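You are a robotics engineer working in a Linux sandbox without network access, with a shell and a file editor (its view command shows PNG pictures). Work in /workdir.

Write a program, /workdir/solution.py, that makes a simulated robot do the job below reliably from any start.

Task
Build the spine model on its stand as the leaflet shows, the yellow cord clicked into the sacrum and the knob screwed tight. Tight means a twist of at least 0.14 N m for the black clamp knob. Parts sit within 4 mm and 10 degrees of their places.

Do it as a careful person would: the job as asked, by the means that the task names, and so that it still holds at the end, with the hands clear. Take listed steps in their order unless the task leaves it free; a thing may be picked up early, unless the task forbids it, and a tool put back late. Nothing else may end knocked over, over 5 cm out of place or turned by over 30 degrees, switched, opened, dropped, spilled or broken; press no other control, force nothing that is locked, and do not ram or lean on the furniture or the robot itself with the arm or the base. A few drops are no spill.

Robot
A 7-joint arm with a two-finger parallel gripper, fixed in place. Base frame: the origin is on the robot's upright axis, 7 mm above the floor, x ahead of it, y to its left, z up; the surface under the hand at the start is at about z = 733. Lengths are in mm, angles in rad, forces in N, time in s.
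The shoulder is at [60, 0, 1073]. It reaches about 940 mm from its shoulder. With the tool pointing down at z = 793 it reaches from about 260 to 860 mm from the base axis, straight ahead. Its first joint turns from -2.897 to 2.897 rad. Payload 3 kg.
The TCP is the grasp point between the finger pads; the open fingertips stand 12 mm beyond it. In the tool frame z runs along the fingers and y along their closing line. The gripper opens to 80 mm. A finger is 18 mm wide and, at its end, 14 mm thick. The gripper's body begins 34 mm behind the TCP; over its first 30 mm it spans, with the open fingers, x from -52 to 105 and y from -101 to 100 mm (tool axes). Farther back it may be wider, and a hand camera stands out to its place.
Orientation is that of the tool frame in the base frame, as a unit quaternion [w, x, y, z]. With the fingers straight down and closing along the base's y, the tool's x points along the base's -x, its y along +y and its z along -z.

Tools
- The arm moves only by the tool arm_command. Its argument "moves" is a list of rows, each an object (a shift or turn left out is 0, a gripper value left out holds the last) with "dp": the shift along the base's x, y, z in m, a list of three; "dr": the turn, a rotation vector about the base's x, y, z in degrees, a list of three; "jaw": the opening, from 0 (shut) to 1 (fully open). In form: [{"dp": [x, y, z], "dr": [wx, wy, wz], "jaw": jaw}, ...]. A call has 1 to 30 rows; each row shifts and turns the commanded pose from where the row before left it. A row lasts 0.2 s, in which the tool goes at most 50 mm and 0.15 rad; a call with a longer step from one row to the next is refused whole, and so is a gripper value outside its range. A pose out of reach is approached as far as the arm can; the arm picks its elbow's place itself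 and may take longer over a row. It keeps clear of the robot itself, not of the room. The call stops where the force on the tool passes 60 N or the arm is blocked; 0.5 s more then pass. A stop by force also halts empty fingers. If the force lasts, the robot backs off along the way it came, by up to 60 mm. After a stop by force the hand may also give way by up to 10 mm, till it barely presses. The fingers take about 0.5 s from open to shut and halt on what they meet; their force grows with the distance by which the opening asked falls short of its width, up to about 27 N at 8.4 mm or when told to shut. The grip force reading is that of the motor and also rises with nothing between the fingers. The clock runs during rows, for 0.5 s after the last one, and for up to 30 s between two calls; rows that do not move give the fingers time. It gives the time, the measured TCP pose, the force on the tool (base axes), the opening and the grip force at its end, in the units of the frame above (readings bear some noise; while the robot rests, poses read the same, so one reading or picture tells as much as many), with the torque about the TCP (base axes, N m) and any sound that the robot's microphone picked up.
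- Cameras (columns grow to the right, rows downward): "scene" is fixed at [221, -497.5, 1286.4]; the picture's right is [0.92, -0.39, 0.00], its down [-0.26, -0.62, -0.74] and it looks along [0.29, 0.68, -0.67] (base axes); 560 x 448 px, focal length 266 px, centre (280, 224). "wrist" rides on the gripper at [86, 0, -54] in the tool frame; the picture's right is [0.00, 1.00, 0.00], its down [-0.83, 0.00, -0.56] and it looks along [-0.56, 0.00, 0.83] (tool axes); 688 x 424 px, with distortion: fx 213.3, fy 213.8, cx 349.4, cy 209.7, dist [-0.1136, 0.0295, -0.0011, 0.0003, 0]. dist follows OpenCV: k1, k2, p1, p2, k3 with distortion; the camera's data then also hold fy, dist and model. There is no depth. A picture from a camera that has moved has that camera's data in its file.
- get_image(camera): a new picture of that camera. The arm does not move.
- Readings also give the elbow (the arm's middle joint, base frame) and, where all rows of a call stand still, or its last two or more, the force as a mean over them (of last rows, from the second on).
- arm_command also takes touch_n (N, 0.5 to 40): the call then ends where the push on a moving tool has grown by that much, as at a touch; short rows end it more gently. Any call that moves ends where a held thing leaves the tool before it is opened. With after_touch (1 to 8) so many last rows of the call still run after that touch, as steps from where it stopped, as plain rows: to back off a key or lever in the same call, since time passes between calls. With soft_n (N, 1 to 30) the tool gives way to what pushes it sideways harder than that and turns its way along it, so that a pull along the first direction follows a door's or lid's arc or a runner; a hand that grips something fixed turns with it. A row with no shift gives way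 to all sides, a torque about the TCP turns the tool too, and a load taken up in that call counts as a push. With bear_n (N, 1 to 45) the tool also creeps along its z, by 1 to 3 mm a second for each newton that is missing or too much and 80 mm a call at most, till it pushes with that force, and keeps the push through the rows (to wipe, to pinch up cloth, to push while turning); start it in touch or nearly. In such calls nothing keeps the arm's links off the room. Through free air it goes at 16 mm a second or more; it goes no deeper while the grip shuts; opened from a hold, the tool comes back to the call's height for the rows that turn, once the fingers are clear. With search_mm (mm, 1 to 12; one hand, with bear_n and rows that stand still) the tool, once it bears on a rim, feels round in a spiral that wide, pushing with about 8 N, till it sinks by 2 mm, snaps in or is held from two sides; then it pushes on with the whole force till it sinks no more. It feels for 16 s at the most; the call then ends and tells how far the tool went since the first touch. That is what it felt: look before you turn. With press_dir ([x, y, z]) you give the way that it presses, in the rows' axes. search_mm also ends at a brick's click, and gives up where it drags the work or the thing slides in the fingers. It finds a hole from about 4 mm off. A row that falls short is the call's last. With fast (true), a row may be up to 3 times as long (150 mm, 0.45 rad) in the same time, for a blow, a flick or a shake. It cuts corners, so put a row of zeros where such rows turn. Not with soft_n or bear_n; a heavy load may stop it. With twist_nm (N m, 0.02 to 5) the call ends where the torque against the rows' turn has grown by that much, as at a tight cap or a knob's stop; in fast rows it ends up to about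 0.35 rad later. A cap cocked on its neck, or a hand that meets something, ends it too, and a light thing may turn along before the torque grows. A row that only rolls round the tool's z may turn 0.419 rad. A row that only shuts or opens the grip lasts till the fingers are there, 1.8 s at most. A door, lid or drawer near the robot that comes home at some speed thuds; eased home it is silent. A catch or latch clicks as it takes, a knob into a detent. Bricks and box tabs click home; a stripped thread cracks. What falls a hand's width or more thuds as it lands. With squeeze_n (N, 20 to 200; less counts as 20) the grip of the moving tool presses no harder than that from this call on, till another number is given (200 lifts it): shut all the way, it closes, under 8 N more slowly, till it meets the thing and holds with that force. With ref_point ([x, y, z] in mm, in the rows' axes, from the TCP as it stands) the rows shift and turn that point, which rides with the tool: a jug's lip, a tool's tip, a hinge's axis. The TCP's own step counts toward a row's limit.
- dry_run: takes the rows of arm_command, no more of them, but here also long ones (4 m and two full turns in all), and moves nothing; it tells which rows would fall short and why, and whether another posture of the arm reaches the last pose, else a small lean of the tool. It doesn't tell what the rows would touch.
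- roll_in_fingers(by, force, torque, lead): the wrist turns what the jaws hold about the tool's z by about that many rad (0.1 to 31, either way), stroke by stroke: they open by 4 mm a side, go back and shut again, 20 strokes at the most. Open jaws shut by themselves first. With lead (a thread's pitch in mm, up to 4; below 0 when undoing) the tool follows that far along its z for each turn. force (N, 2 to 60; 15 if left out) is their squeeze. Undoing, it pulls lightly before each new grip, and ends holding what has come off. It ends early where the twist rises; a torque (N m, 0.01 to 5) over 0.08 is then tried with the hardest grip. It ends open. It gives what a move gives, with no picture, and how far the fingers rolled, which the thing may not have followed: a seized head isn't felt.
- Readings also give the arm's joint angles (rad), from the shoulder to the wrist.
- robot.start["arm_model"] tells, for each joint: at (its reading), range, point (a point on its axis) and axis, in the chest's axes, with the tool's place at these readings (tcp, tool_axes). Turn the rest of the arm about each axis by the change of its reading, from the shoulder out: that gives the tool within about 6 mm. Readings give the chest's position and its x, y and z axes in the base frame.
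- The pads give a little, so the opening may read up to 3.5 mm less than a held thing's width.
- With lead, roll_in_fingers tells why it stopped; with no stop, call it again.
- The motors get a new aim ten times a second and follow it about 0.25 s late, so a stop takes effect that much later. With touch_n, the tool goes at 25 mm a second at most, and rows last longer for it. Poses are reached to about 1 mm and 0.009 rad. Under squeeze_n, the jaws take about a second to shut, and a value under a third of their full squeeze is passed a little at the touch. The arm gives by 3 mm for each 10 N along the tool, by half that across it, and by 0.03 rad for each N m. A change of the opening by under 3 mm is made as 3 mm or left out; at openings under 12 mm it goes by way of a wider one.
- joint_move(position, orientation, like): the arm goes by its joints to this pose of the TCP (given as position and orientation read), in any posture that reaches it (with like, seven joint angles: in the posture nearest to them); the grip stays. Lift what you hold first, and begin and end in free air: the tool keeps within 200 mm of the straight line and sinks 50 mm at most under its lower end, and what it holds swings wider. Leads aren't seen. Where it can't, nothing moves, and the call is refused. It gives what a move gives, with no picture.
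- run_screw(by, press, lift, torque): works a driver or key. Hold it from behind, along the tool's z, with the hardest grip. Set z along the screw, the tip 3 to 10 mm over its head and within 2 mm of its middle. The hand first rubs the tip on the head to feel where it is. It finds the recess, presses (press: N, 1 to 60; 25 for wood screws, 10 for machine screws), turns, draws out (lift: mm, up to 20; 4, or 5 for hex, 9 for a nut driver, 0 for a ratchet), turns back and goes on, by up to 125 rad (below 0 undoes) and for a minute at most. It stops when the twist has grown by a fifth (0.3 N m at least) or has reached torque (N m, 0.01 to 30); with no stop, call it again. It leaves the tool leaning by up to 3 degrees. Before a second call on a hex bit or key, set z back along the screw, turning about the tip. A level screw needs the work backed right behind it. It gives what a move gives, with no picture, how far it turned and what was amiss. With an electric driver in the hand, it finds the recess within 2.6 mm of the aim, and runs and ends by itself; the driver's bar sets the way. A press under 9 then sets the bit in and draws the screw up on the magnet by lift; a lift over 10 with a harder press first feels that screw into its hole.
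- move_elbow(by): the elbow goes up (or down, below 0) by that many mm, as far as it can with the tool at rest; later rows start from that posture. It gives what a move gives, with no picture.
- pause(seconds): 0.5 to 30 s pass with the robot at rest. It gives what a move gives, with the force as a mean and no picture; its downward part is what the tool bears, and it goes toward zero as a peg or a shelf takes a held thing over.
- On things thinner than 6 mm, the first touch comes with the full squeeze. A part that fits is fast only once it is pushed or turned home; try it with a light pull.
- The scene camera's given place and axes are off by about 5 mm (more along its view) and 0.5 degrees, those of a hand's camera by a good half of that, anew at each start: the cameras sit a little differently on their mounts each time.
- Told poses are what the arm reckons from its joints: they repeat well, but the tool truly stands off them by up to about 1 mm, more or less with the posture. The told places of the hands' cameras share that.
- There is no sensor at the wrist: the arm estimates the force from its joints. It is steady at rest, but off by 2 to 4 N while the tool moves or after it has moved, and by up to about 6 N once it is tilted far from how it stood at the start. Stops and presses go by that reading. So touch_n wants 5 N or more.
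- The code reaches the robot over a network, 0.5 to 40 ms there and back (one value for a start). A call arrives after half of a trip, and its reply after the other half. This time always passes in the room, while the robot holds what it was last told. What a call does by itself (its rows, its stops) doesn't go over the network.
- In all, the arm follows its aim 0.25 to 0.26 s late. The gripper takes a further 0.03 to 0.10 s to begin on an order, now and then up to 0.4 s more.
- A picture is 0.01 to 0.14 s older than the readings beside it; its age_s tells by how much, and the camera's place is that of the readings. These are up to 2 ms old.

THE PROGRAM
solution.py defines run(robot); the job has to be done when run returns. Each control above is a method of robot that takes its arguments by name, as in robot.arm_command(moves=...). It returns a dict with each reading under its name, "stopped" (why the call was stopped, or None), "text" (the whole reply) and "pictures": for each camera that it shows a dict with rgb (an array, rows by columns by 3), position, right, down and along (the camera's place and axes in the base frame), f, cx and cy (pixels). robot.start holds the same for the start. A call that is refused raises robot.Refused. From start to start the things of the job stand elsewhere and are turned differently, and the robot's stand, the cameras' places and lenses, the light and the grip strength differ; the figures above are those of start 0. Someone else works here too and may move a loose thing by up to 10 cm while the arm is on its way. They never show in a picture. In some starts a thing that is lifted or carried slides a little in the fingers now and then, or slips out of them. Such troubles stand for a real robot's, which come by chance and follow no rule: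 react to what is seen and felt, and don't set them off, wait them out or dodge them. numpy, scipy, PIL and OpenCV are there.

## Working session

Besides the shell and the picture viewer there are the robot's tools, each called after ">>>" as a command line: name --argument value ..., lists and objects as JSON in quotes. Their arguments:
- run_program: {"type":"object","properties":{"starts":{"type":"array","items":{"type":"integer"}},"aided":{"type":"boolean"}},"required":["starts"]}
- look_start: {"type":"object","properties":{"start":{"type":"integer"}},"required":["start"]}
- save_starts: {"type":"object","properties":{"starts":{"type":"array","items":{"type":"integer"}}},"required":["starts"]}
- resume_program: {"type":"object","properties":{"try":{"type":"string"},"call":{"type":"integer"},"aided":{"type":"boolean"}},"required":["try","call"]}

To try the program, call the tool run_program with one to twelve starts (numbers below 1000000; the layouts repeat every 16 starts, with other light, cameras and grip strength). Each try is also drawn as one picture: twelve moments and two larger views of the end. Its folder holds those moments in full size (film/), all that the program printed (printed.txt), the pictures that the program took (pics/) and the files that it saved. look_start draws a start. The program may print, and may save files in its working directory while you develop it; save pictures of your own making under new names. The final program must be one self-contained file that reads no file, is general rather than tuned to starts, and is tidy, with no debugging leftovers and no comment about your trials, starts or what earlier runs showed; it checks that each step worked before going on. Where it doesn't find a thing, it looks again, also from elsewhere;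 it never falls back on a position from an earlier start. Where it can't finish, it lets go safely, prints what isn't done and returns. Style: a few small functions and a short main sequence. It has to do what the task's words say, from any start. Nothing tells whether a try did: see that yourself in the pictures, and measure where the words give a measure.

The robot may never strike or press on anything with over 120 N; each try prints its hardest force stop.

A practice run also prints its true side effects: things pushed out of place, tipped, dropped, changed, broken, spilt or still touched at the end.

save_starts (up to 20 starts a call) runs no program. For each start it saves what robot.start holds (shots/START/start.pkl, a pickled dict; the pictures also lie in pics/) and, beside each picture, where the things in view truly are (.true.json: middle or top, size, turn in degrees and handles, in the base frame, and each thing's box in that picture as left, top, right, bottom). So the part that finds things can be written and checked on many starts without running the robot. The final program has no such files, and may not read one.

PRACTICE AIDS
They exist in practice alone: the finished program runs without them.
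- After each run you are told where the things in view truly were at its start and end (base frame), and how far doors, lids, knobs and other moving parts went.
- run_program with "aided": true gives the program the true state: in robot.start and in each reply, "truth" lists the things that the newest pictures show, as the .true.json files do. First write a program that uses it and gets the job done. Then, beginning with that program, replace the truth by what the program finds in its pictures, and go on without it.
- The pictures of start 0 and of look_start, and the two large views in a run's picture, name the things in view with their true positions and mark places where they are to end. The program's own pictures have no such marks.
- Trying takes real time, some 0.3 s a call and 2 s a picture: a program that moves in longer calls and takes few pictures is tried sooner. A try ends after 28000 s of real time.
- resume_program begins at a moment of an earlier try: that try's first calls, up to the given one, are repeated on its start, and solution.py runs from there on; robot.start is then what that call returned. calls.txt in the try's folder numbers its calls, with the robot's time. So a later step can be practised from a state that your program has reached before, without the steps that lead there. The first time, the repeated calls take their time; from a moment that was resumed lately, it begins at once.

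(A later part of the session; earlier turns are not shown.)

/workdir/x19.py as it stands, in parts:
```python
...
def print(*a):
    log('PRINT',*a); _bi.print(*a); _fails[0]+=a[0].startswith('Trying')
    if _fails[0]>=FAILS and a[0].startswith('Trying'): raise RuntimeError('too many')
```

>>> run_program --starts '[5012,5013,5014,5015,5016,5017,5018,5019,5020,5021,5022,5023]'

```text
start 5012: the program ran to its end; ended at 1585 s after 1181 calls; force stops 0; side effects: none; picture: runs/062_start5012/film.png
truly, at the start (base frame, mm): model stand middle [682.0, 159.0, 892.0], turned -93.0 degrees; model sacrum middle [440.0, 30.0, 767.0], turned -176.0 degrees; grey spinal disc middle [462.0, -82.0, 747.0], turned 24.0 degrees; red tipped vertebra middle [683.0, 484.0, 758.0], turned 95.0 degrees; red spinal disc middle [543.0, 79.0, 747.0], turned 153.0 degrees; orange tipped vertebra middle [576.0, 451.0, 758.0], turned -3.0 degrees; grey spinal disc middle [556.0, -199.0, 747.0], turned -84.0 degrees; green tipped vertebra middle [848.0, 68.0, 758.0], turned -67.0 degrees; grey spinal disc middle [808.0, 230.0, 747.0], turned -3.0 degrees; blue tipped vertebra middle [711.0, -44.0, 758.0], turned 5.0 degrees; grey spinal disc middle [634.0, -140.0, 747.0], turned -4.0 degrees; purple tipped vertebra middle [617.0, 314.0, 758.0], turned -138.0 degrees; grey spinal disc middle [815.0, -347.0, 747.0], turned 73.0 degrees; black tipped vertebra middle [797.0, 319.0, 758.0], turned -4.0 degrees; yellow spinal cord rod middle [775.0, -170.0, 872.0], turned 3.0 degrees; black clamp knob middle [471.0, -300.0, 751.0], turned 100.0 degrees
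truly, at the end (base frame, mm): model stand middle [677.0, 155.0, 892.0], turned -113.0 degrees; model sacrum middle [680.0, 154.0, 784.0], turned -113.0 degrees; grey spinal disc middle [667.0, 158.0, 998.0], turned -113.0 degrees; red tipped vertebra middle [689.0, 151.0, 835.0], turned -111.0 degrees; orange tipped vertebra middle [689.0, 150.0, 872.0], turned -115.0 degrees; grey spinal disc middle [668.0, 159.0, 961.0], turned -113.0 degrees; green tipped vertebra middle [690.0, 152.0, 909.0], turned -107.0 degrees; blue tipped vertebra middle [689.0, 150.0, 945.0], turned -112.0 degrees; purple tipped vertebra middle [690.0, 150.0, 982.0], turned -109.0 degrees; black tipped vertebra middle [690.0, 149.0, 1019.0], turned -113.0 degrees; yellow spinal cord rod middle [695.0, 148.0, 898.0], turned -109.0 degrees; black clamp knob middle [668.0, 159.0, 1040.0], turned 85.0 degrees
Looking again: the disc that was looked at has been moved.
The spine model is built.

start 5013: the program ran to its end; ended at 1321 s after 950 calls; force stops 0; side effects: none; picture: runs/062_start5013/film.png
truly, at the start (base frame, mm): model stand middle [710.0, -41.0, 896.0], turned -68.0 degrees; model sacrum middle [594.0, 190.0, 768.0], turned 97.0 degrees; grey spinal disc middle [571.0, -495.0, 747.0], turned 128.0 degrees; red tipped vertebra middle [699.0, 441.0, 758.0], turned 87.0 degrees; red spinal disc middle [520.0, -139.0, 747.0], turned -175.0 degrees; orange tipped vertebra middle [462.0, 213.0, 758.0], turned 41.0 degrees; grey spinal disc middle [408.0, -152.0, 747.0], turned -171.0 degrees; green tipped vertebra middle [724.0, 281.0, 758.0], turned -148.0 degrees; grey spinal disc middle [467.0, -215.0, 747.0], turned -141.0 degrees; blue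 tipped vertebra middle [639.0, -218.0, 758.0], turned -60.0 degrees; grey spinal disc middle [667.0, -438.0, 747.0], turned 15.0 degrees; purple tipped vertebra middle [777.0, 154.0, 758.0], turned -94.0 degrees; grey spinal disc middle [835.0, -413.0, 747.0], turned 122.0 degrees; black tipped vertebra middle [446.0, 19.0, 758.0], turned -14.0 degrees; yellow spinal cord rod middle [749.0, -282.0, 875.0], turned 5.0 degrees; black clamp knob middle [690.0, -350.0, 751.0], turned -65.0 degrees
truly, at the end (base frame, mm): model stand middle [709.0, -41.0, 896.0], turned -68.0 degrees; model sacrum middle [711.0, -40.0, 784.0], turned -68.0 degrees; grey spinal disc middle [699.0, -45.0, 891.0], turned -68.0 degrees; red tipped vertebra middle [721.0, -37.0, 837.0], turned -69.0 degrees; red spinal disc middle [699.0, -45.0, 854.0], turned 112.0 degrees; orange tipped vertebra middle [721.0, -36.0, 875.0], turned -67.0 degrees; grey spinal disc middle [700.0, -45.0, 1005.0], turned 111.0 degrees; green tipped vertebra middle [721.0, -36.0, 913.0], turned -68.0 degrees; grey spinal disc middle [700.0, -45.0, 967.0], turned 113.0 degrees; blue tipped vertebra middle [721.0, -34.0, 951.0], turned -63.0 degrees; purple tipped vertebra middle [722.0, -36.0, 989.0], turned -68.0 degrees; grey spinal disc middle [699.0, -45.0, 929.0], turned -69.0 degrees; black tipped vertebra middle [723.0, -35.0, 1026.0], turned -68.0 degrees; yellow spinal cord rod middle [726.0, -34.0, 902.0], turned -62.0 degrees; black clamp knob middle [700.0, -45.0, 1047.0], turned -163.0 degrees
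The spine model is built.

start 5014: the program ran to its end; ended at 1707 s after 1184 calls; force stops 0; side effects: none; picture: runs/062_start5014/film.png
truly, at the start (base frame, mm): model stand middle [645.0, 175.0, 889.0], turned 171.0 degrees; model sacrum middle [441.0, 241.0, 765.0], turned 12.0 degrees; grey spinal disc middle [494.0, 100.0, 745.0], turned 21.0 degrees; red tipped vertebra middle [433.0, 390.0, 756.0], turned 130.0 degrees; red spinal disc middle [702.0, 24.0, 745.0], turned -117.0 degrees; orange tipped vertebra middle [783.0, 305.0, 756.0], turned -85.0 degrees; grey spinal disc middle [404.0, -86.0, 745.0], turned -98.0 degrees; green tipped vertebra middle [638.0, 332.0, 756.0], turned 7.0 degrees; grey spinal disc middle [373.0, 128.0, 745.0], turned 80.0 degrees; blue tipped vertebra middle [811.0, -34.0, 756.0], turned -139.0 degrees; grey spinal disc middle [703.0, -157.0, 745.0], turned 126.0 degrees; purple tipped vertebra middle [570.0, 661.0, 756.0], turned 3.0 degrees; grey spinal disc middle [605.0, -172.0, 745.0], turned -58.0 degrees; black tipped vertebra middle [691.0, 497.0, 756.0], turned 21.0 degrees; yellow spinal cord rod middle [687.0, -95.0, 869.0], turned -9.0 degrees; black clamp knob middle [569.0, -98.0, 749.0], turned 34.0 degrees
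truly, at the end (base frame, mm): model stand middle [646.0, 177.0, 889.0], turned 171.0 degrees; model sacrum middle [646.0, 175.0, 782.0], turned 172.0 degrees; grey spinal disc middle [647.0, 188.0, 921.0], turned 171.0 degrees; red tipped vertebra middle [644.0, 165.0, 832.0], turned 171.0 degrees; orange tipped vertebra middle [645.0, 165.0, 869.0], turned 174.0 degrees; grey spinal disc middle [648.0, 188.0, 957.0], turned -3.0 degrees; green tipped vertebra middle [644.0, 165.0, 905.0], turned 171.0 degrees; grey spinal disc middle [648.0, 188.0, 993.0], turned 169.0 degrees; blue tipped vertebra middle [644.0, 165.0, 941.0], turned 171.0 degrees; purple tipped vertebra middle [644.0, 165.0, 978.0], turned 172.0 degrees; black tipped vertebra middle [644.0, 165.0, 1014.0], turned 171.0 degrees; yellow spinal cord rod middle [644.0, 159.0, 895.0], turned 158.0 degrees; black clamp knob middle [648.0, 187.0, 1035.0], turned 90.0 degrees
Trying again: the L2 slipped out of the fingers.
Trying again: the L1 slipped out of the fingers.
The spine model is built.

start 5015: the program ran to its end; ended at 1544 s after 1139 calls; force stops 0; side effects: none; picture: runs/062_start5015/film.png
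truly, at the start (base frame, mm): model stand middle [669.0, -71.0, 907.0], turned 98.0 degrees; model sacrum middle [495.0, 13.0, 775.0], turned 90.0 degrees; grey spinal disc middle [721.0, -233.0, 754.0], turned 29.0 degrees; red tipped vertebra middle [745.0, 399.0, 765.0], turned 132.0 degrees; red spinal disc middle [599.0, -232.0, 754.0], turned -77.0 degrees; orange tipped vertebra middle [467.0, 169.0, 765.0], turned 139.0 degrees; grey spinal disc middle [782.0, -328.0, 754.0], turned 167.0 degrees; green tipped vertebra middle [618.0, 132.0, 765.0], turned -45.0 degrees; grey spinal disc middle [827.0, -147.0, 754.0], turned 47.0 degrees; blue tipped vertebra middle [582.0, -486.0, 765.0], turned 146.0 degrees; grey spinal disc middle [590.0, -362.0, 754.0], turned 83.0 degrees; purple tipped vertebra middle [509.0, 356.0, 765.0], turned 19.0 degrees; grey spinal disc middle [472.0, -136.0, 754.0], turned 134.0 degrees; black tipped vertebra middle [764.0, 229.0, 765.0], turned -43.0 degrees; yellow spinal cord rod middle [716.0, -356.0, 886.0], turned -1.0 degrees; black clamp knob middle [698.0, -494.0, 758.0], turned -171.0 degrees
truly, at the end (base frame, mm): model stand middle [627.0, -68.0, 907.0], turned 102.0 degrees; model sacrum middle [624.0, -69.0, 793.0], turned 100.0 degrees; grey spinal disc middle [638.0, -67.0, 903.0], turned 105.0 degrees; red tipped vertebra middle [614.0, -73.0, 847.0], turned 107.0 degrees; orange tipped vertebra middle [614.0, -72.0, 886.0], turned 103.0 degrees; grey spinal disc middle [637.0, -66.0, 981.0], turned 103.0 degrees; green tipped vertebra middle [613.0, -71.0, 925.0], turned 102.0 degrees; blue tipped vertebra middle [614.0, -73.0, 964.0], turned 107.0 degrees; grey spinal disc middle [637.0, -66.0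, 942.0], turned -83.0 degrees; purple tipped vertebra middle [614.0, -71.0, 1003.0], turned 102.0 degrees; grey spinal disc middle [638.0, -66.0, 1020.0], turned -79.0 degrees; black tipped vertebra middle [613.0, -71.0, 1042.0], turned 102.0 degrees; yellow spinal cord rod middle [608.0, -72.0, 914.0], turned 102.0 degrees; black clamp knob middle [638.0, -66.0, 1064.0], turned 90.0 degrees
The spine model is built.

start 5016: the program ran to its end; ended at 1630 s after 1169 calls; force stops 0; side effects: none; picture: runs/062_start5016/film.png
truly, at the start (base frame, mm): model stand middle [620.0, -63.0, 887.0], turned 82.0 degrees; model sacrum middle [408.0, 289.0, 767.0], turned -146.0 degrees; grey spinal disc middle [561.0, -205.0, 748.0], turned 49.0 degrees; red tipped vertebra middle [618.0, 500.0, 758.0], turned -64.0 degrees; red spinal disc middle [617.0, -294.0, 748.0], turned 154.0 degrees; orange tipped vertebra middle [477.0, 139.0, 758.0], turned 172.0 degrees; grey spinal disc middle [890.0, -77.0, 748.0], turned 173.0 degrees; green tipped vertebra middle [789.0, 87.0, 758.0], turned 179.0 degrees; grey spinal disc middle [681.0, 68.0, 748.0], turned 180.0 degrees; blue tipped vertebra middle [792.0, -63.0, 758.0], turned -161.0 degrees; grey spinal disc middle [464.0, -230.0, 748.0], turned 91.0 degrees; purple tipped vertebra middle [435.0, 466.0, 758.0], turned 53.0 degrees; grey spinal disc middle [843.0, -190.0, 748.0], turned 0.0 degrees; black tipped vertebra middle [629.0, 234.0, 758.0], turned 161.0 degrees; yellow spinal cord rod middle [730.0, -253.0, 867.0], turned 3.0 degrees; black clamp knob middle [428.0, -49.0, 751.0], turned 100.0 degrees
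truly, at the end (base frame, mm): model stand middle [623.0, -64.0, 887.0], turned 83.0 degrees; model sacrum middle [621.0, -64.0, 783.0], turned 84.0 degrees; grey spinal disc middle [633.0, -66.0, 917.0], turned 84.0 degrees; red tipped vertebra middle [611.0, -64.0, 832.0], turned 86.0 degrees; orange tipped vertebra middle [611.0, -62.0, 867.0], turned 80.0 degrees; grey spinal disc middle [633.0, -66.0, 987.0], turned -97.0 degrees; green tipped vertebra middle [611.0, -65.0, 902.0], turned 88.0 degrees; blue tipped vertebra middle [611.0, -63.0, 937.0], turned 83.0 degrees; grey spinal disc middle [633.0, -66.0, 952.0], turned -98.0 degrees; purple tipped vertebra middle [611.0, -63.0, 972.0], turned 82.0 degrees; black tipped vertebra middle [610.0, -63.0, 1007.0], turned 82.0 degrees; yellow spinal cord rod middle [606.0, -63.0, 892.0], turned 86.0 degrees; black clamp knob middle [633.0, -66.0, 1027.0], turned 47.0 degrees
Looking again: the disc that was looked at has been moved.
The spine model is built.

start 5017: the program ran to its end; ended at 1306 s after 961 calls; force stops 0; side effects: none; picture: runs/062_start5017/film.png
truly, at the start (base frame, mm): model stand middle [419.0, 332.0, 883.0], turned 34.0 degrees; model sacrum middle [567.0, 419.0, 759.0], turned -29.0 degrees; grey spinal disc middle [532.0, 151.0, 739.0], turned 39.0 degrees; red tipped vertebra middle [320.0, 760.0, 749.0], turned -44.0 degrees; red spinal disc middle [697.0, 107.0, 739.0], turned 156.0 degrees; orange tipped vertebra middle [175.0, 733.0, 749.0], turned 111.0 degrees; grey spinal disc middle [672.0, 268.0, 739.0], turned 14.0 degrees; green tipped vertebra middle [481.0, 645.0, 749.0], turned -45.0 degrees; grey spinal disc middle [558.0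, 274.0, 739.0], turned -97.0 degrees; blue tipped vertebra middle [786.0, 308.0, 749.0], turned -165.0 degrees; grey spinal disc middle [872.0, 132.0, 739.0], turned -156.0 degrees; purple tipped vertebra middle [405.0, 521.0, 749.0], turned 117.0 degrees; grey spinal disc middle [671.0, 181.0, 739.0], turned -17.0 degrees; black tipped vertebra middle [296.0, 454.0, 749.0], turned 24.0 degrees; yellow spinal cord rod middle [745.0, 239.0, 863.0], turned 33.0 degrees; black clamp knob middle [687.0, 457.0, 743.0], turned 113.0 degrees
truly, at the end (base frame, mm): model stand middle [422.0, 335.0, 883.0], turned 28.0 degrees; model sacrum middle [421.0, 337.0, 775.0], turned 28.0 degrees; grey spinal disc middle [427.0, 327.0, 989.0], turned 30.0 degrees; red tipped vertebra middle [416.0, 346.0, 827.0], turned 29.0 degrees; orange tipped vertebra middle [416.0, 346.0, 863.0], turned 29.0 degrees; green tipped vertebra middle [415.0, 346.0, 900.0], turned 33.0 degrees; grey spinal disc middle [427.0, 326.0, 953.0], turned -152.0 degrees; blue tipped vertebra middle [416.0, 346.0, 937.0], turned 29.0 degrees; purple tipped vertebra middle [416.0, 347.0, 973.0], turned 27.0 degrees; black tipped vertebra middle [416.0, 347.0, 1010.0], turned 29.0 degrees; yellow spinal cord rod middle [414.0, 351.0, 889.0], turned 63.0 degrees; black clamp knob middle [427.0, 326.0, 1030.0], turned -134.0 degrees
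The spine model is built.

start 5018: the program ran to its end; ended at 1490 s after 1109 calls; force stops 0; side effects: none; picture: runs/062_start5018/film.png
truly, at the start (base frame, mm): model stand middle [475.0, 116.0, 880.0], turned 121.0 degrees; model sacrum middle [336.0, 582.0, 765.0], turned 66.0 degrees; grey spinal disc middle [795.0, 325.0, 746.0], turned -161.0 degrees; red tipped vertebra middle [556.0, 546.0, 756.0], turned 115.0 degrees; red spinal disc middle [669.0, 19.0, 746.0], turned 5.0 degrees; orange tipped vertebra middle [293.0, 330.0, 756.0], turned 87.0 degrees; grey spinal disc middle [579.0, -25.0, 746.0], turned -35.0 degrees; green tipped vertebra middle [630.0, 139.0, 756.0], turned 132.0 degrees; grey spinal disc middle [555.0, 365.0, 746.0], turned 158.0 degrees; blue tipped vertebra middle [620.0, -104.0, 756.0], turned -166.0 degrees; grey spinal disc middle [492.0, -229.0, 746.0], turned -95.0 degrees; purple tipped vertebra middle [557.0, 661.0, 756.0], turned 8.0 degrees; grey spinal disc middle [795.0, -39.0, 746.0], turned 111.0 degrees; black tipped vertebra middle [450.0, 452.0, 756.0], turned -100.0 degrees; yellow spinal cord rod middle [721.0, -33.0, 861.0], turned 11.0 degrees; black clamp knob middle [810.0, -101.0, 750.0], turned -138.0 degrees
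truly, at the end (base frame, mm): model stand middle [476.0, 116.0, 880.0], turned 121.0 degrees; model sacrum middle [475.0, 114.0, 780.0], turned 120.0 degrees; red tipped vertebra middle [467.0, 109.0, 827.0], turned 121.0 degrees; orange tipped vertebra middle [466.0, 111.0, 861.0], turned 118.0 degrees; green tipped vertebra middle [466.0, 111.0, 894.0], turned 118.0 degrees; blue tipped vertebra middle [467.0, 109.0, 928.0], turned 125.0 degrees; purple tipped vertebra middle [466.0, 109.0, 961.0], turned 124.0 degrees; grey spinal disc middle [484.0, 120.0, 808.0], turned 124.0 degrees; black tipped vertebra middle [466.0, 109.0, 995.0], turned 120.0 degrees; yellow spinal cord rod middle [462.0, 107.0, 885.0], turned 134.0 degrees; black clamp knob middle [484.0, 120.0, 1015.0], turned -125.0 degrees
Trying again: the grey disc slipped out of the fingers.
The spine model is built.

start 5019: the program ran to its end; ended at 1351 s after 973 calls; force stops 0; side effects: none; picture: runs/062_start5019/film.png
truly, at the start (base frame, mm): model stand middle [637.0, 114.0, 871.0], turned 172.0 degrees; model sacrum middle [643.0, 270.0, 758.0], turned -174.0 degrees; grey spinal disc middle [590.0, -181.0, 739.0], turned -158.0 degrees; red tipped vertebra middle [701.0, 579.0, 749.0], turned -170.0 degrees; red spinal disc middle [764.0, 91.0, 739.0], turned -142.0 degrees; orange tipped vertebra middle [459.0, 184.0, 749.0], turned 178.0 degrees; grey spinal disc middle [494.0, -4.0, 739.0], turned 174.0 degrees; green tipped vertebra middle [333.0, 407.0, 749.0], turned 96.0 degrees; grey spinal disc middle [604.0, -294.0, 739.0], turned -127.0 degrees; blue tipped vertebra middle [385.0, -85.0, 749.0], turned 160.0 degrees; grey spinal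 disc middle [828.0, -64.0, 739.0], turned 168.0 degrees; purple tipped vertebra middle [592.0, 477.0, 749.0], turned 65.0 degrees; grey spinal disc middle [633.0, -82.0, 739.0], turned 154.0 degrees; black tipped vertebra middle [677.0, 367.0, 749.0], turned -152.0 degrees; yellow spinal cord rod middle [743.0, -140.0, 852.0], turned 5.0 degrees; black clamp knob middle [785.0, -275.0, 743.0], turned -25.0 degrees
truly, at the end (base frame, mm): model stand middle [636.0, 113.0, 871.0], turned 167.0 degrees; model sacrum middle [635.0, 111.0, 773.0], turned 168.0 degrees; grey spinal disc middle [638.0, 122.0, 933.0], turned -16.0 degrees; red tipped vertebra middle [632.0, 102.0, 819.0], turned 163.0 degrees; orange tipped vertebra middle [634.0, 102.0, 852.0], turned 168.0 degrees; grey spinal disc middle [638.0, 122.0, 966.0], turned 165.0 degrees; green tipped vertebra middle [633.0, 102.0, 885.0], turned 165.0 degrees; blue tipped vertebra middle [633.0, 102.0, 919.0], turned 164.0 degrees; grey spinal disc middle [639.0, 122.0, 800.0], turned 169.0 degrees; purple tipped vertebra middle [634.0, 102.0, 952.0], turned 167.0 degrees; black tipped vertebra middle [633.0, 101.0, 985.0], turned 167.0 degrees; yellow spinal cord rod middle [632.0, 97.0, 876.0], turned 173.0 degrees; black clamp knob middle [638.0, 122.0, 1005.0], turned -120.0 degrees
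Trying again: the fingers did not close on the grey disc.
The spine model is built.

start 5020: the program ran to its end; ended at 1858 s after 1333 calls; force stops 0; side effects: none; picture: runs/062_start5020/film.png
truly, at the start (base frame, mm): model stand middle [642.0, -53.0, 881.0], turned -8.0 degrees; model sacrum middle [490.0, -120.0, 763.0], turned 180.0 degrees; grey spinal disc middle [663.0, -272.0, 743.0], turned 165.0 degrees; red tipped vertebra middle [706.0, 399.0, 753.0], turned 152.0 degrees; red spinal disc middle [540.0, -355.0, 743.0], turned 24.0 degrees; orange tipped vertebra middle [374.0, 371.0, 753.0], turned 54.0 degrees; grey spinal disc middle [662.0, -395.0, 743.0], turned -30.0 degrees; green tipped vertebra middle [613.0, 241.0, 753.0], turned 167.0 degrees; grey spinal disc middle [470.0, 27.0, 743.0], turned 147.0 degrees; blue tipped vertebra middle [778.0, -251.0, 753.0], turned 95.0 degrees; grey spinal disc middle [664.0, -198.0, 743.0], turned 82.0 degrees; purple tipped vertebra middle [577.0, 418.0, 753.0], turned 10.0 degrees; grey spinal disc middle [649.0, -466.0, 743.0], turned 48.0 degrees; black tipped vertebra middle [504.0, 142.0, 753.0], turned 59.0 degrees; yellow spinal cord rod middle [723.0, -294.0, 862.0], turned 7.0 degrees; black clamp knob middle [582.0, -282.0, 747.0], turned -128.0 degrees
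truly, at the end (base frame, mm): model stand middle [644.0, -58.0, 881.0], turned -4.0 degrees; model sacrum middle [645.0, -55.0, 778.0], turned -3.0 degrees; red tipped vertebra middle [646.0, -46.0, 827.0], turned -7.0 degrees; orange tipped vertebra middle [646.0, -46.0, 862.0], turned -6.0 degrees; green tipped vertebra middle [647.0, -45.0, 897.0], turned -9.0 degrees; grey spinal disc middle [643.0, -67.0, 981.0], turned 178.0 degrees; blue tipped vertebra middle [647.0, -46.0, 932.0], turned -9.0 degrees; grey spinal disc middle [643.0, -67.0, 946.0], turned 173.0 degrees; purple tipped vertebra middle [645.0, -45.0, 966.0], turned -5.0 degrees; black tipped vertebra middle [645.0, -45.0, 1001.0], turned -4.0 degrees; yellow spinal cord rod middle [645.0, -40.0, 887.0], turned 2.0 degrees; black clamp knob middle [643.0, -68.0, 1021.0], turned 95.0 degrees
Trying again: the sacrum slipped out of the fingers.
Trying again: the sacrum slipped out of the fingers.
Trying again: the L1 slipped out of the fingers.
The spine model is built.

start 5021: the program ran to its end; ended at 1534 s after 1129 calls; force stops 0; side effects: none; picture: runs/062_start5021/film.png
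truly, at the start (base frame, mm): model stand middle [649.0, 158.0, 882.0], turned -69.0 degrees; model sacrum middle [418.0, -27.0, 764.0], turned 71.0 degrees; grey spinal disc middle [518.0, 142.0, 745.0], turned 8.0 degrees; red tipped vertebra middle [601.0, 551.0, 755.0], turned -130.0 degrees; red spinal disc middle [625.0, -17.0, 745.0], turned 112.0 degrees; orange tipped vertebra middle [428.0, 114.0, 755.0], turned 85.0 degrees; grey spinal disc middle [838.0, -134.0, 745.0], turned 20.0 degrees; green tipped vertebra middle [706.0, 382.0, 755.0], turned 81.0 degrees; grey spinal disc middle [647.0, -240.0, 745.0], turned 26.0 degrees; blue tipped vertebra middle [815.0, -6.0, 755.0], turned -45.0 degrees; grey spinal disc middle [647.0, -356.0, 745.0], turned 78.0 degrees; purple tipped vertebra middle [312.0, 250.0, 755.0], turned -2.0 degrees; grey spinal disc middle [748.0, -234.0, 745.0], turned 123.0 degrees; black tipped vertebra middle [445.0, 537.0, 755.0], turned 149.0 degrees; yellow spinal cord rod middle [742.0, -123.0, 863.0], turned 12.0 degrees; black clamp knob middle [615.0, -138.0, 749.0], turned -77.0 degrees
truly, at the end (base frame, mm): model stand middle [648.0, 157.0, 882.0], turned -69.0 degrees; model sacrum middle [651.0, 158.0, 780.0], turned -69.0 degrees; grey spinal disc middle [639.0, 154.0, 982.0], turned -69.0 degrees; red tipped vertebra middle [660.0, 161.0, 828.0], turned -69.0 degrees; orange tipped vertebra middle [660.0, 162.0, 863.0], turned -66.0 degrees; green tipped vertebra middle [660.0, 162.0, 898.0], turned -69.0 degrees; grey spinal disc middle [640.0, 153.0, 948.0], turned -70.0 degrees; blue tipped vertebra middle [659.0, 163.0, 933.0], turned -65.0 degrees; grey spinal disc middle [640.0, 154.0, 913.0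], turned -68.0 degrees; purple tipped vertebra middle [661.0, 160.0, 967.0], turned -72.0 degrees; grey spinal disc middle [640.0, 155.0, 878.0], turned 114.0 degrees; black tipped vertebra middle [661.0, 162.0, 1002.0], turned -69.0 degrees; black clamp knob middle [639.0, 154.0, 1022.0], turned 116.0 degrees
Trying again: the grey disc slipped out of the fingers.
Trying again: the grey disc slipped out of the fingers.
The spine model is built.

start 5022: the program ran to its end; ended at 1569 s after 1146 calls; force stops 0; side effects: none; picture: runs/062_start5022/film.png
truly, at the start (base frame, mm): model stand middle [584.0, 491.0, 896.0], turned 34.0 degrees; model sacrum middle [315.0, 530.0, 771.0], turned 32.0 degrees; grey spinal disc middle [666.0, 381.0, 750.0], turned -70.0 degrees; red tipped vertebra middle [442.0, 765.0, 761.0], turned 107.0 degrees; red spinal disc middle [617.0, -45.0, 750.0], turned -119.0 degrees; orange tipped vertebra middle [323.0, 706.0, 761.0], turned 161.0 degrees; grey spinal disc middle [838.0, 71.0, 750.0], turned -92.0 degrees; green tipped vertebra middle [740.0, 308.0, 761.0], turned -139.0 degrees; grey spinal disc middle [663.0, 106.0, 750.0], turned 25.0 degrees; blue tipped vertebra middle [621.0, 261.0, 761.0], turned -39.0 degrees; grey spinal disc middle [410.0, 293.0, 750.0], turned -32.0 degrees; purple tipped vertebra middle [341.0, 392.0, 761.0], turned -147.0 degrees; grey spinal disc middle [458.0, 219.0, 750.0], turned 74.0 degrees; black tipped vertebra middle [465.0, 582.0, 761.0], turned -116.0 degrees; yellow spinal cord rod middle [808.0, 147.0, 875.0], turned 32.0 degrees; black clamp knob middle [869.0, -94.0, 754.0], turned -72.0 degrees
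truly, at the end (base frame, mm): model stand middle [585.0, 490.0, 896.0], turned 34.0 degrees; model sacrum middle [583.0, 493.0, 787.0], turned 33.0 degrees; red tipped vertebra middle [577.0, 501.0, 839.0], turned 36.0 degrees; orange tipped vertebra middle [576.0, 501.0, 875.0], turned 37.0 degrees; green tipped vertebra middle [578.0, 502.0, 912.0], turned 32.0 degrees; blue tipped vertebra middle [577.0, 501.0, 949.0], turned 35.0 degrees; grey spinal disc middle [591.0, 483.0, 1002.0], turned -145.0 degrees; purple tipped vertebra middle [577.0, 501.0, 986.0], turned 38.0 degrees; grey spinal disc middle [590.0, 482.0, 965.0], turned 32.0 degrees; black tipped vertebra middle [577.0, 502.0, 1023.0], turned 35.0 degrees; yellow spinal cord rod middle [575.0, 506.0, 902.0], turned 66.0 degrees; black clamp knob middle [591.0, 482.0, 1044.0], turned 133.0 degrees; spine model leaflet middle [753.0, 714.0, 877.0], turned -61.0 degrees
Trying again: the L5 slipped out of the fingers.
The spine model is built.

start 5023: the program ran to its end; ended at 1788 s after 1334 calls; force stops 0; side effects: none; picture: runs/062_start5023/film.png
truly, at the start (base frame, mm): model stand middle [640.0, 90.0, 885.0], turned 79.0 degrees; model sacrum middle [304.0, 162.0, 763.0], turned 77.0 degrees; grey spinal disc middle [719.0, -352.0, 744.0], turned 116.0 degrees; red tipped vertebra middle [639.0, 374.0, 754.0], turned 11.0 degrees; red spinal disc middle [702.0, -63.0, 744.0], turned -66.0 degrees; orange tipped vertebra middle [446.0, 299.0, 754.0], turned -27.0 degrees; grey spinal disc middle [568.0, -268.0, 744.0], turned -43.0 degrees; green tipped vertebra middle [381.0, 31.0, 754.0], turned -16.0 degrees; grey spinal disc middle [616.0, -132.0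, 744.0], turned -173.0 degrees; blue tipped vertebra middle [830.0, -97.0, 754.0], turned -115.0 degrees; grey spinal disc middle [693.0, -141.0, 744.0], turned -4.0 degrees; purple tipped vertebra middle [429.0, 478.0, 754.0], turned 38.0 degrees; grey spinal disc middle [836.0, -223.0, 744.0], turned 112.0 degrees; black tipped vertebra middle [714.0, 275.0, 754.0], turned -179.0 degrees; yellow spinal cord rod middle [776.0, -198.0, 865.0], turned 15.0 degrees; black clamp knob middle [385.0, -126.0, 748.0], turned -173.0 degrees
truly, at the end (base frame, mm): model stand middle [607.0, 79.0, 885.0], turned 84.0 degrees; model sacrum middle [604.0, 80.0, 779.0], turned 84.0 degrees; red tipped vertebra middle [594.0, 80.0, 829.0], turned 86.0 degrees; orange tipped vertebra middle [595.0, 81.0, 865.0], turned 84.0 degrees; grey spinal disc middle [618.0, 78.0, 987.0], turned 84.0 degrees; green tipped vertebra middle [595.0, 83.0, 900.0], turned 77.0 degrees; grey spinal disc middle [618.0, 79.0, 951.0], turned -90.0 degrees; blue tipped vertebra middle [595.0, 81.0, 936.0], turned 82.0 degrees; purple tipped vertebra middle [595.0, 81.0, 971.0], turned 83.0 degrees; black tipped vertebra middle [595.0, 83.0, 1007.0], turned 80.0 degrees; yellow spinal cord rod middle [589.0, 81.0, 890.0], turned 99.0 degrees; black clamp knob middle [617.0, 78.0, 1028.0], turned -110.0 degrees
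Trying again: the fingers did not close on the grey disc.
Trying again: the L2 slipped out of the fingers.
Trying again: the grey disc slipped out of the fingers.
The spine model is built.
```

```bash
cd /workdir; ls runs/062_start5012/film; python3 - <<'E'
import cv2,glob
for f in sorted(glob.glob('runs/062_start5012/film/*'))[-4:]: print(f,cv2.imread(f).shape)
E
```

```text
00_0s.png
01_50s.png
02_112s.png
03_163s.png
04_238s.png
05_374s.png
06_518s.png
07_796s.png
08_935s.png
09_1097s.png
10_1358s.png
11_1585s.png
runs/062_start5012/film/08_935s.png (400, 640, 3)
runs/062_start5012/film/09_1097s.png (400, 640, 3)
runs/062_start5012/film/10_1358s.png (400, 640, 3)
runs/062_start5012/film/11_1585s.png (400, 640, 3)
```

View /workdir/runs/062_start5023/film.png

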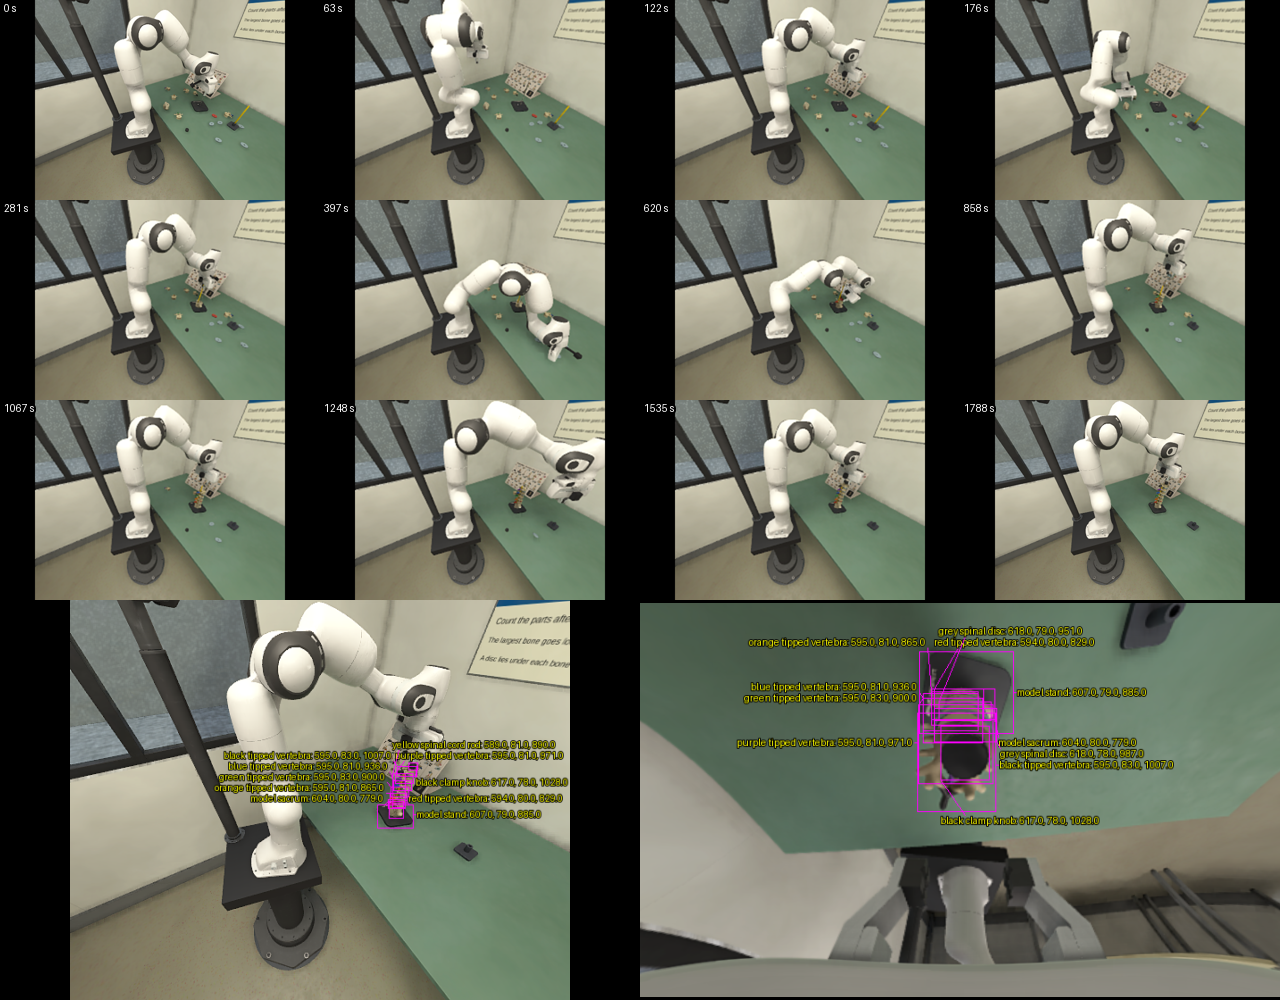

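```bash
cd /workdir; python3 - <<'E'
import cv2,glob,numpy as np
T=[]
for n in range(5012,5024):
    d=f'runs/062_start{n}'
    a=cv2.resize(cv2.imread(sorted(glob.glob(d+'/film/*'))[-1])[:,70:570],(300,240),interpolation=cv2.INTER_AREA)
    fs=sorted(glob.glob(d+'/pics/*wrist.png'),key=lambda f:int(f.split('/')[-1].split('_')[0]))
    b=cv2.resize(cv2.imread(fs[-1])[40:240,280:420],(168,240))
    t=np.hstack([a,b]); cv2.putText(t,str(n),(4,18),0,.6,(0,255,255),2); T.append(t)
cv2.imwrite('v/m.png',np.vstack([np.hstack(T[i:i+3]) for i in range(0,12,3)]))
E
cmp solution.py final_v2.py && cmp solution.py runs/062_start5023/solution.py && echo "solution.py is the tested build"; grep -nE "\blog\(|open\(|pickle|truth|import " solution.py | grep -v "np.log" ; grep -nE "#.*(start|trial|run |earlier)" solution.py; sed -n 1,22p solution.py; awk 'length>120' solution.py | wc -l
```

```text
solution.py is the tested build
7:from collections import Counter
8:from contextlib import contextmanager
9:from copy import copy
10:from dataclasses import dataclass, field, replace
11:from itertools import combinations, cycle, product
13:import cv2
14:import numpy as np
15:from scipy import ndimage
16:from scipy.optimize import least_squares
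17:from scipy.spatial.transform import Rotation
"""Build the spine model: sacrum, cord, six discs and six vertebrae in turn, then the knob.

Lengths are in mm and angles in degrees (joint angles in rad). Poses are 4 x 4 matrices.
A part's frame sits in the middle of its top face, on its rod hole, with y toward the cord.
Sizes are those of the nominal kit; the kit's scale and the table's height are measured.
"""
from collections import Counter
from contextlib import contextmanager
from copy import copy
from dataclasses import dataclass, field, replace
from itertools import combinations, cycle, product

import cv2
import numpy as np
from scipy import ndimage
from scipy.optimize import least_squares
from scipy.spatial.transform import Rotation

# The leaflet's steps 2 to 16.
ORDER = ["sacrum", "cord", "grey disc", "L5", "red disc", "L4", "grey disc", "L3",
         "grey disc", "L2", "grey disc", "L1", "grey disc", "T12", "knob"]
HEIGHT = {"sacrum": 50.0, "cord": 242.0, "disc": 10.0, "vertebra": 26.0, "knob": 18.0, "stand": 16.0}
0
```

View /workdir/v/m.png

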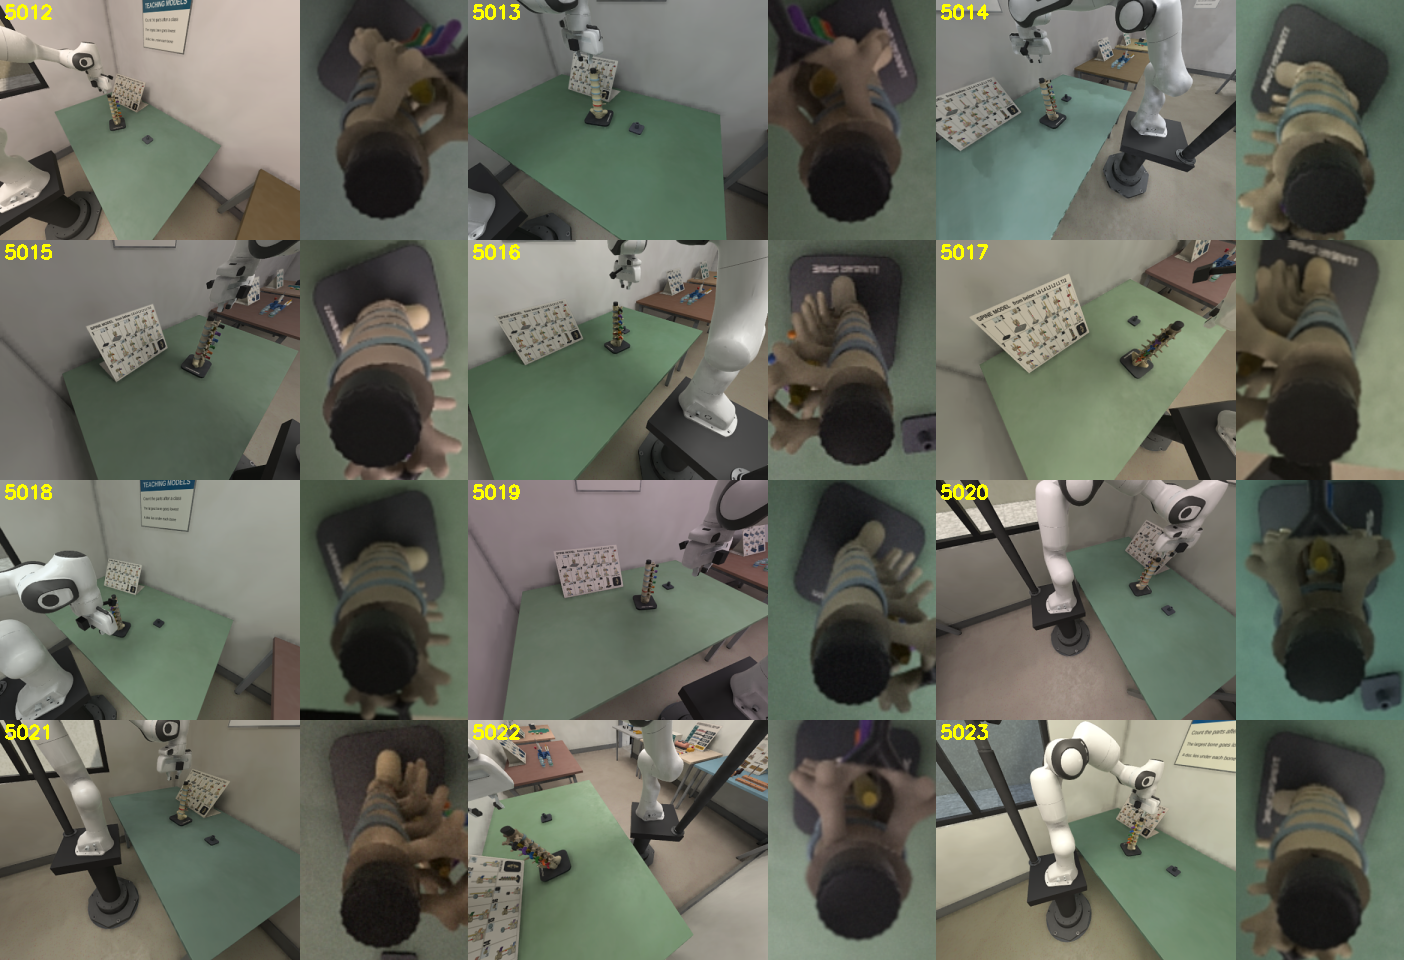

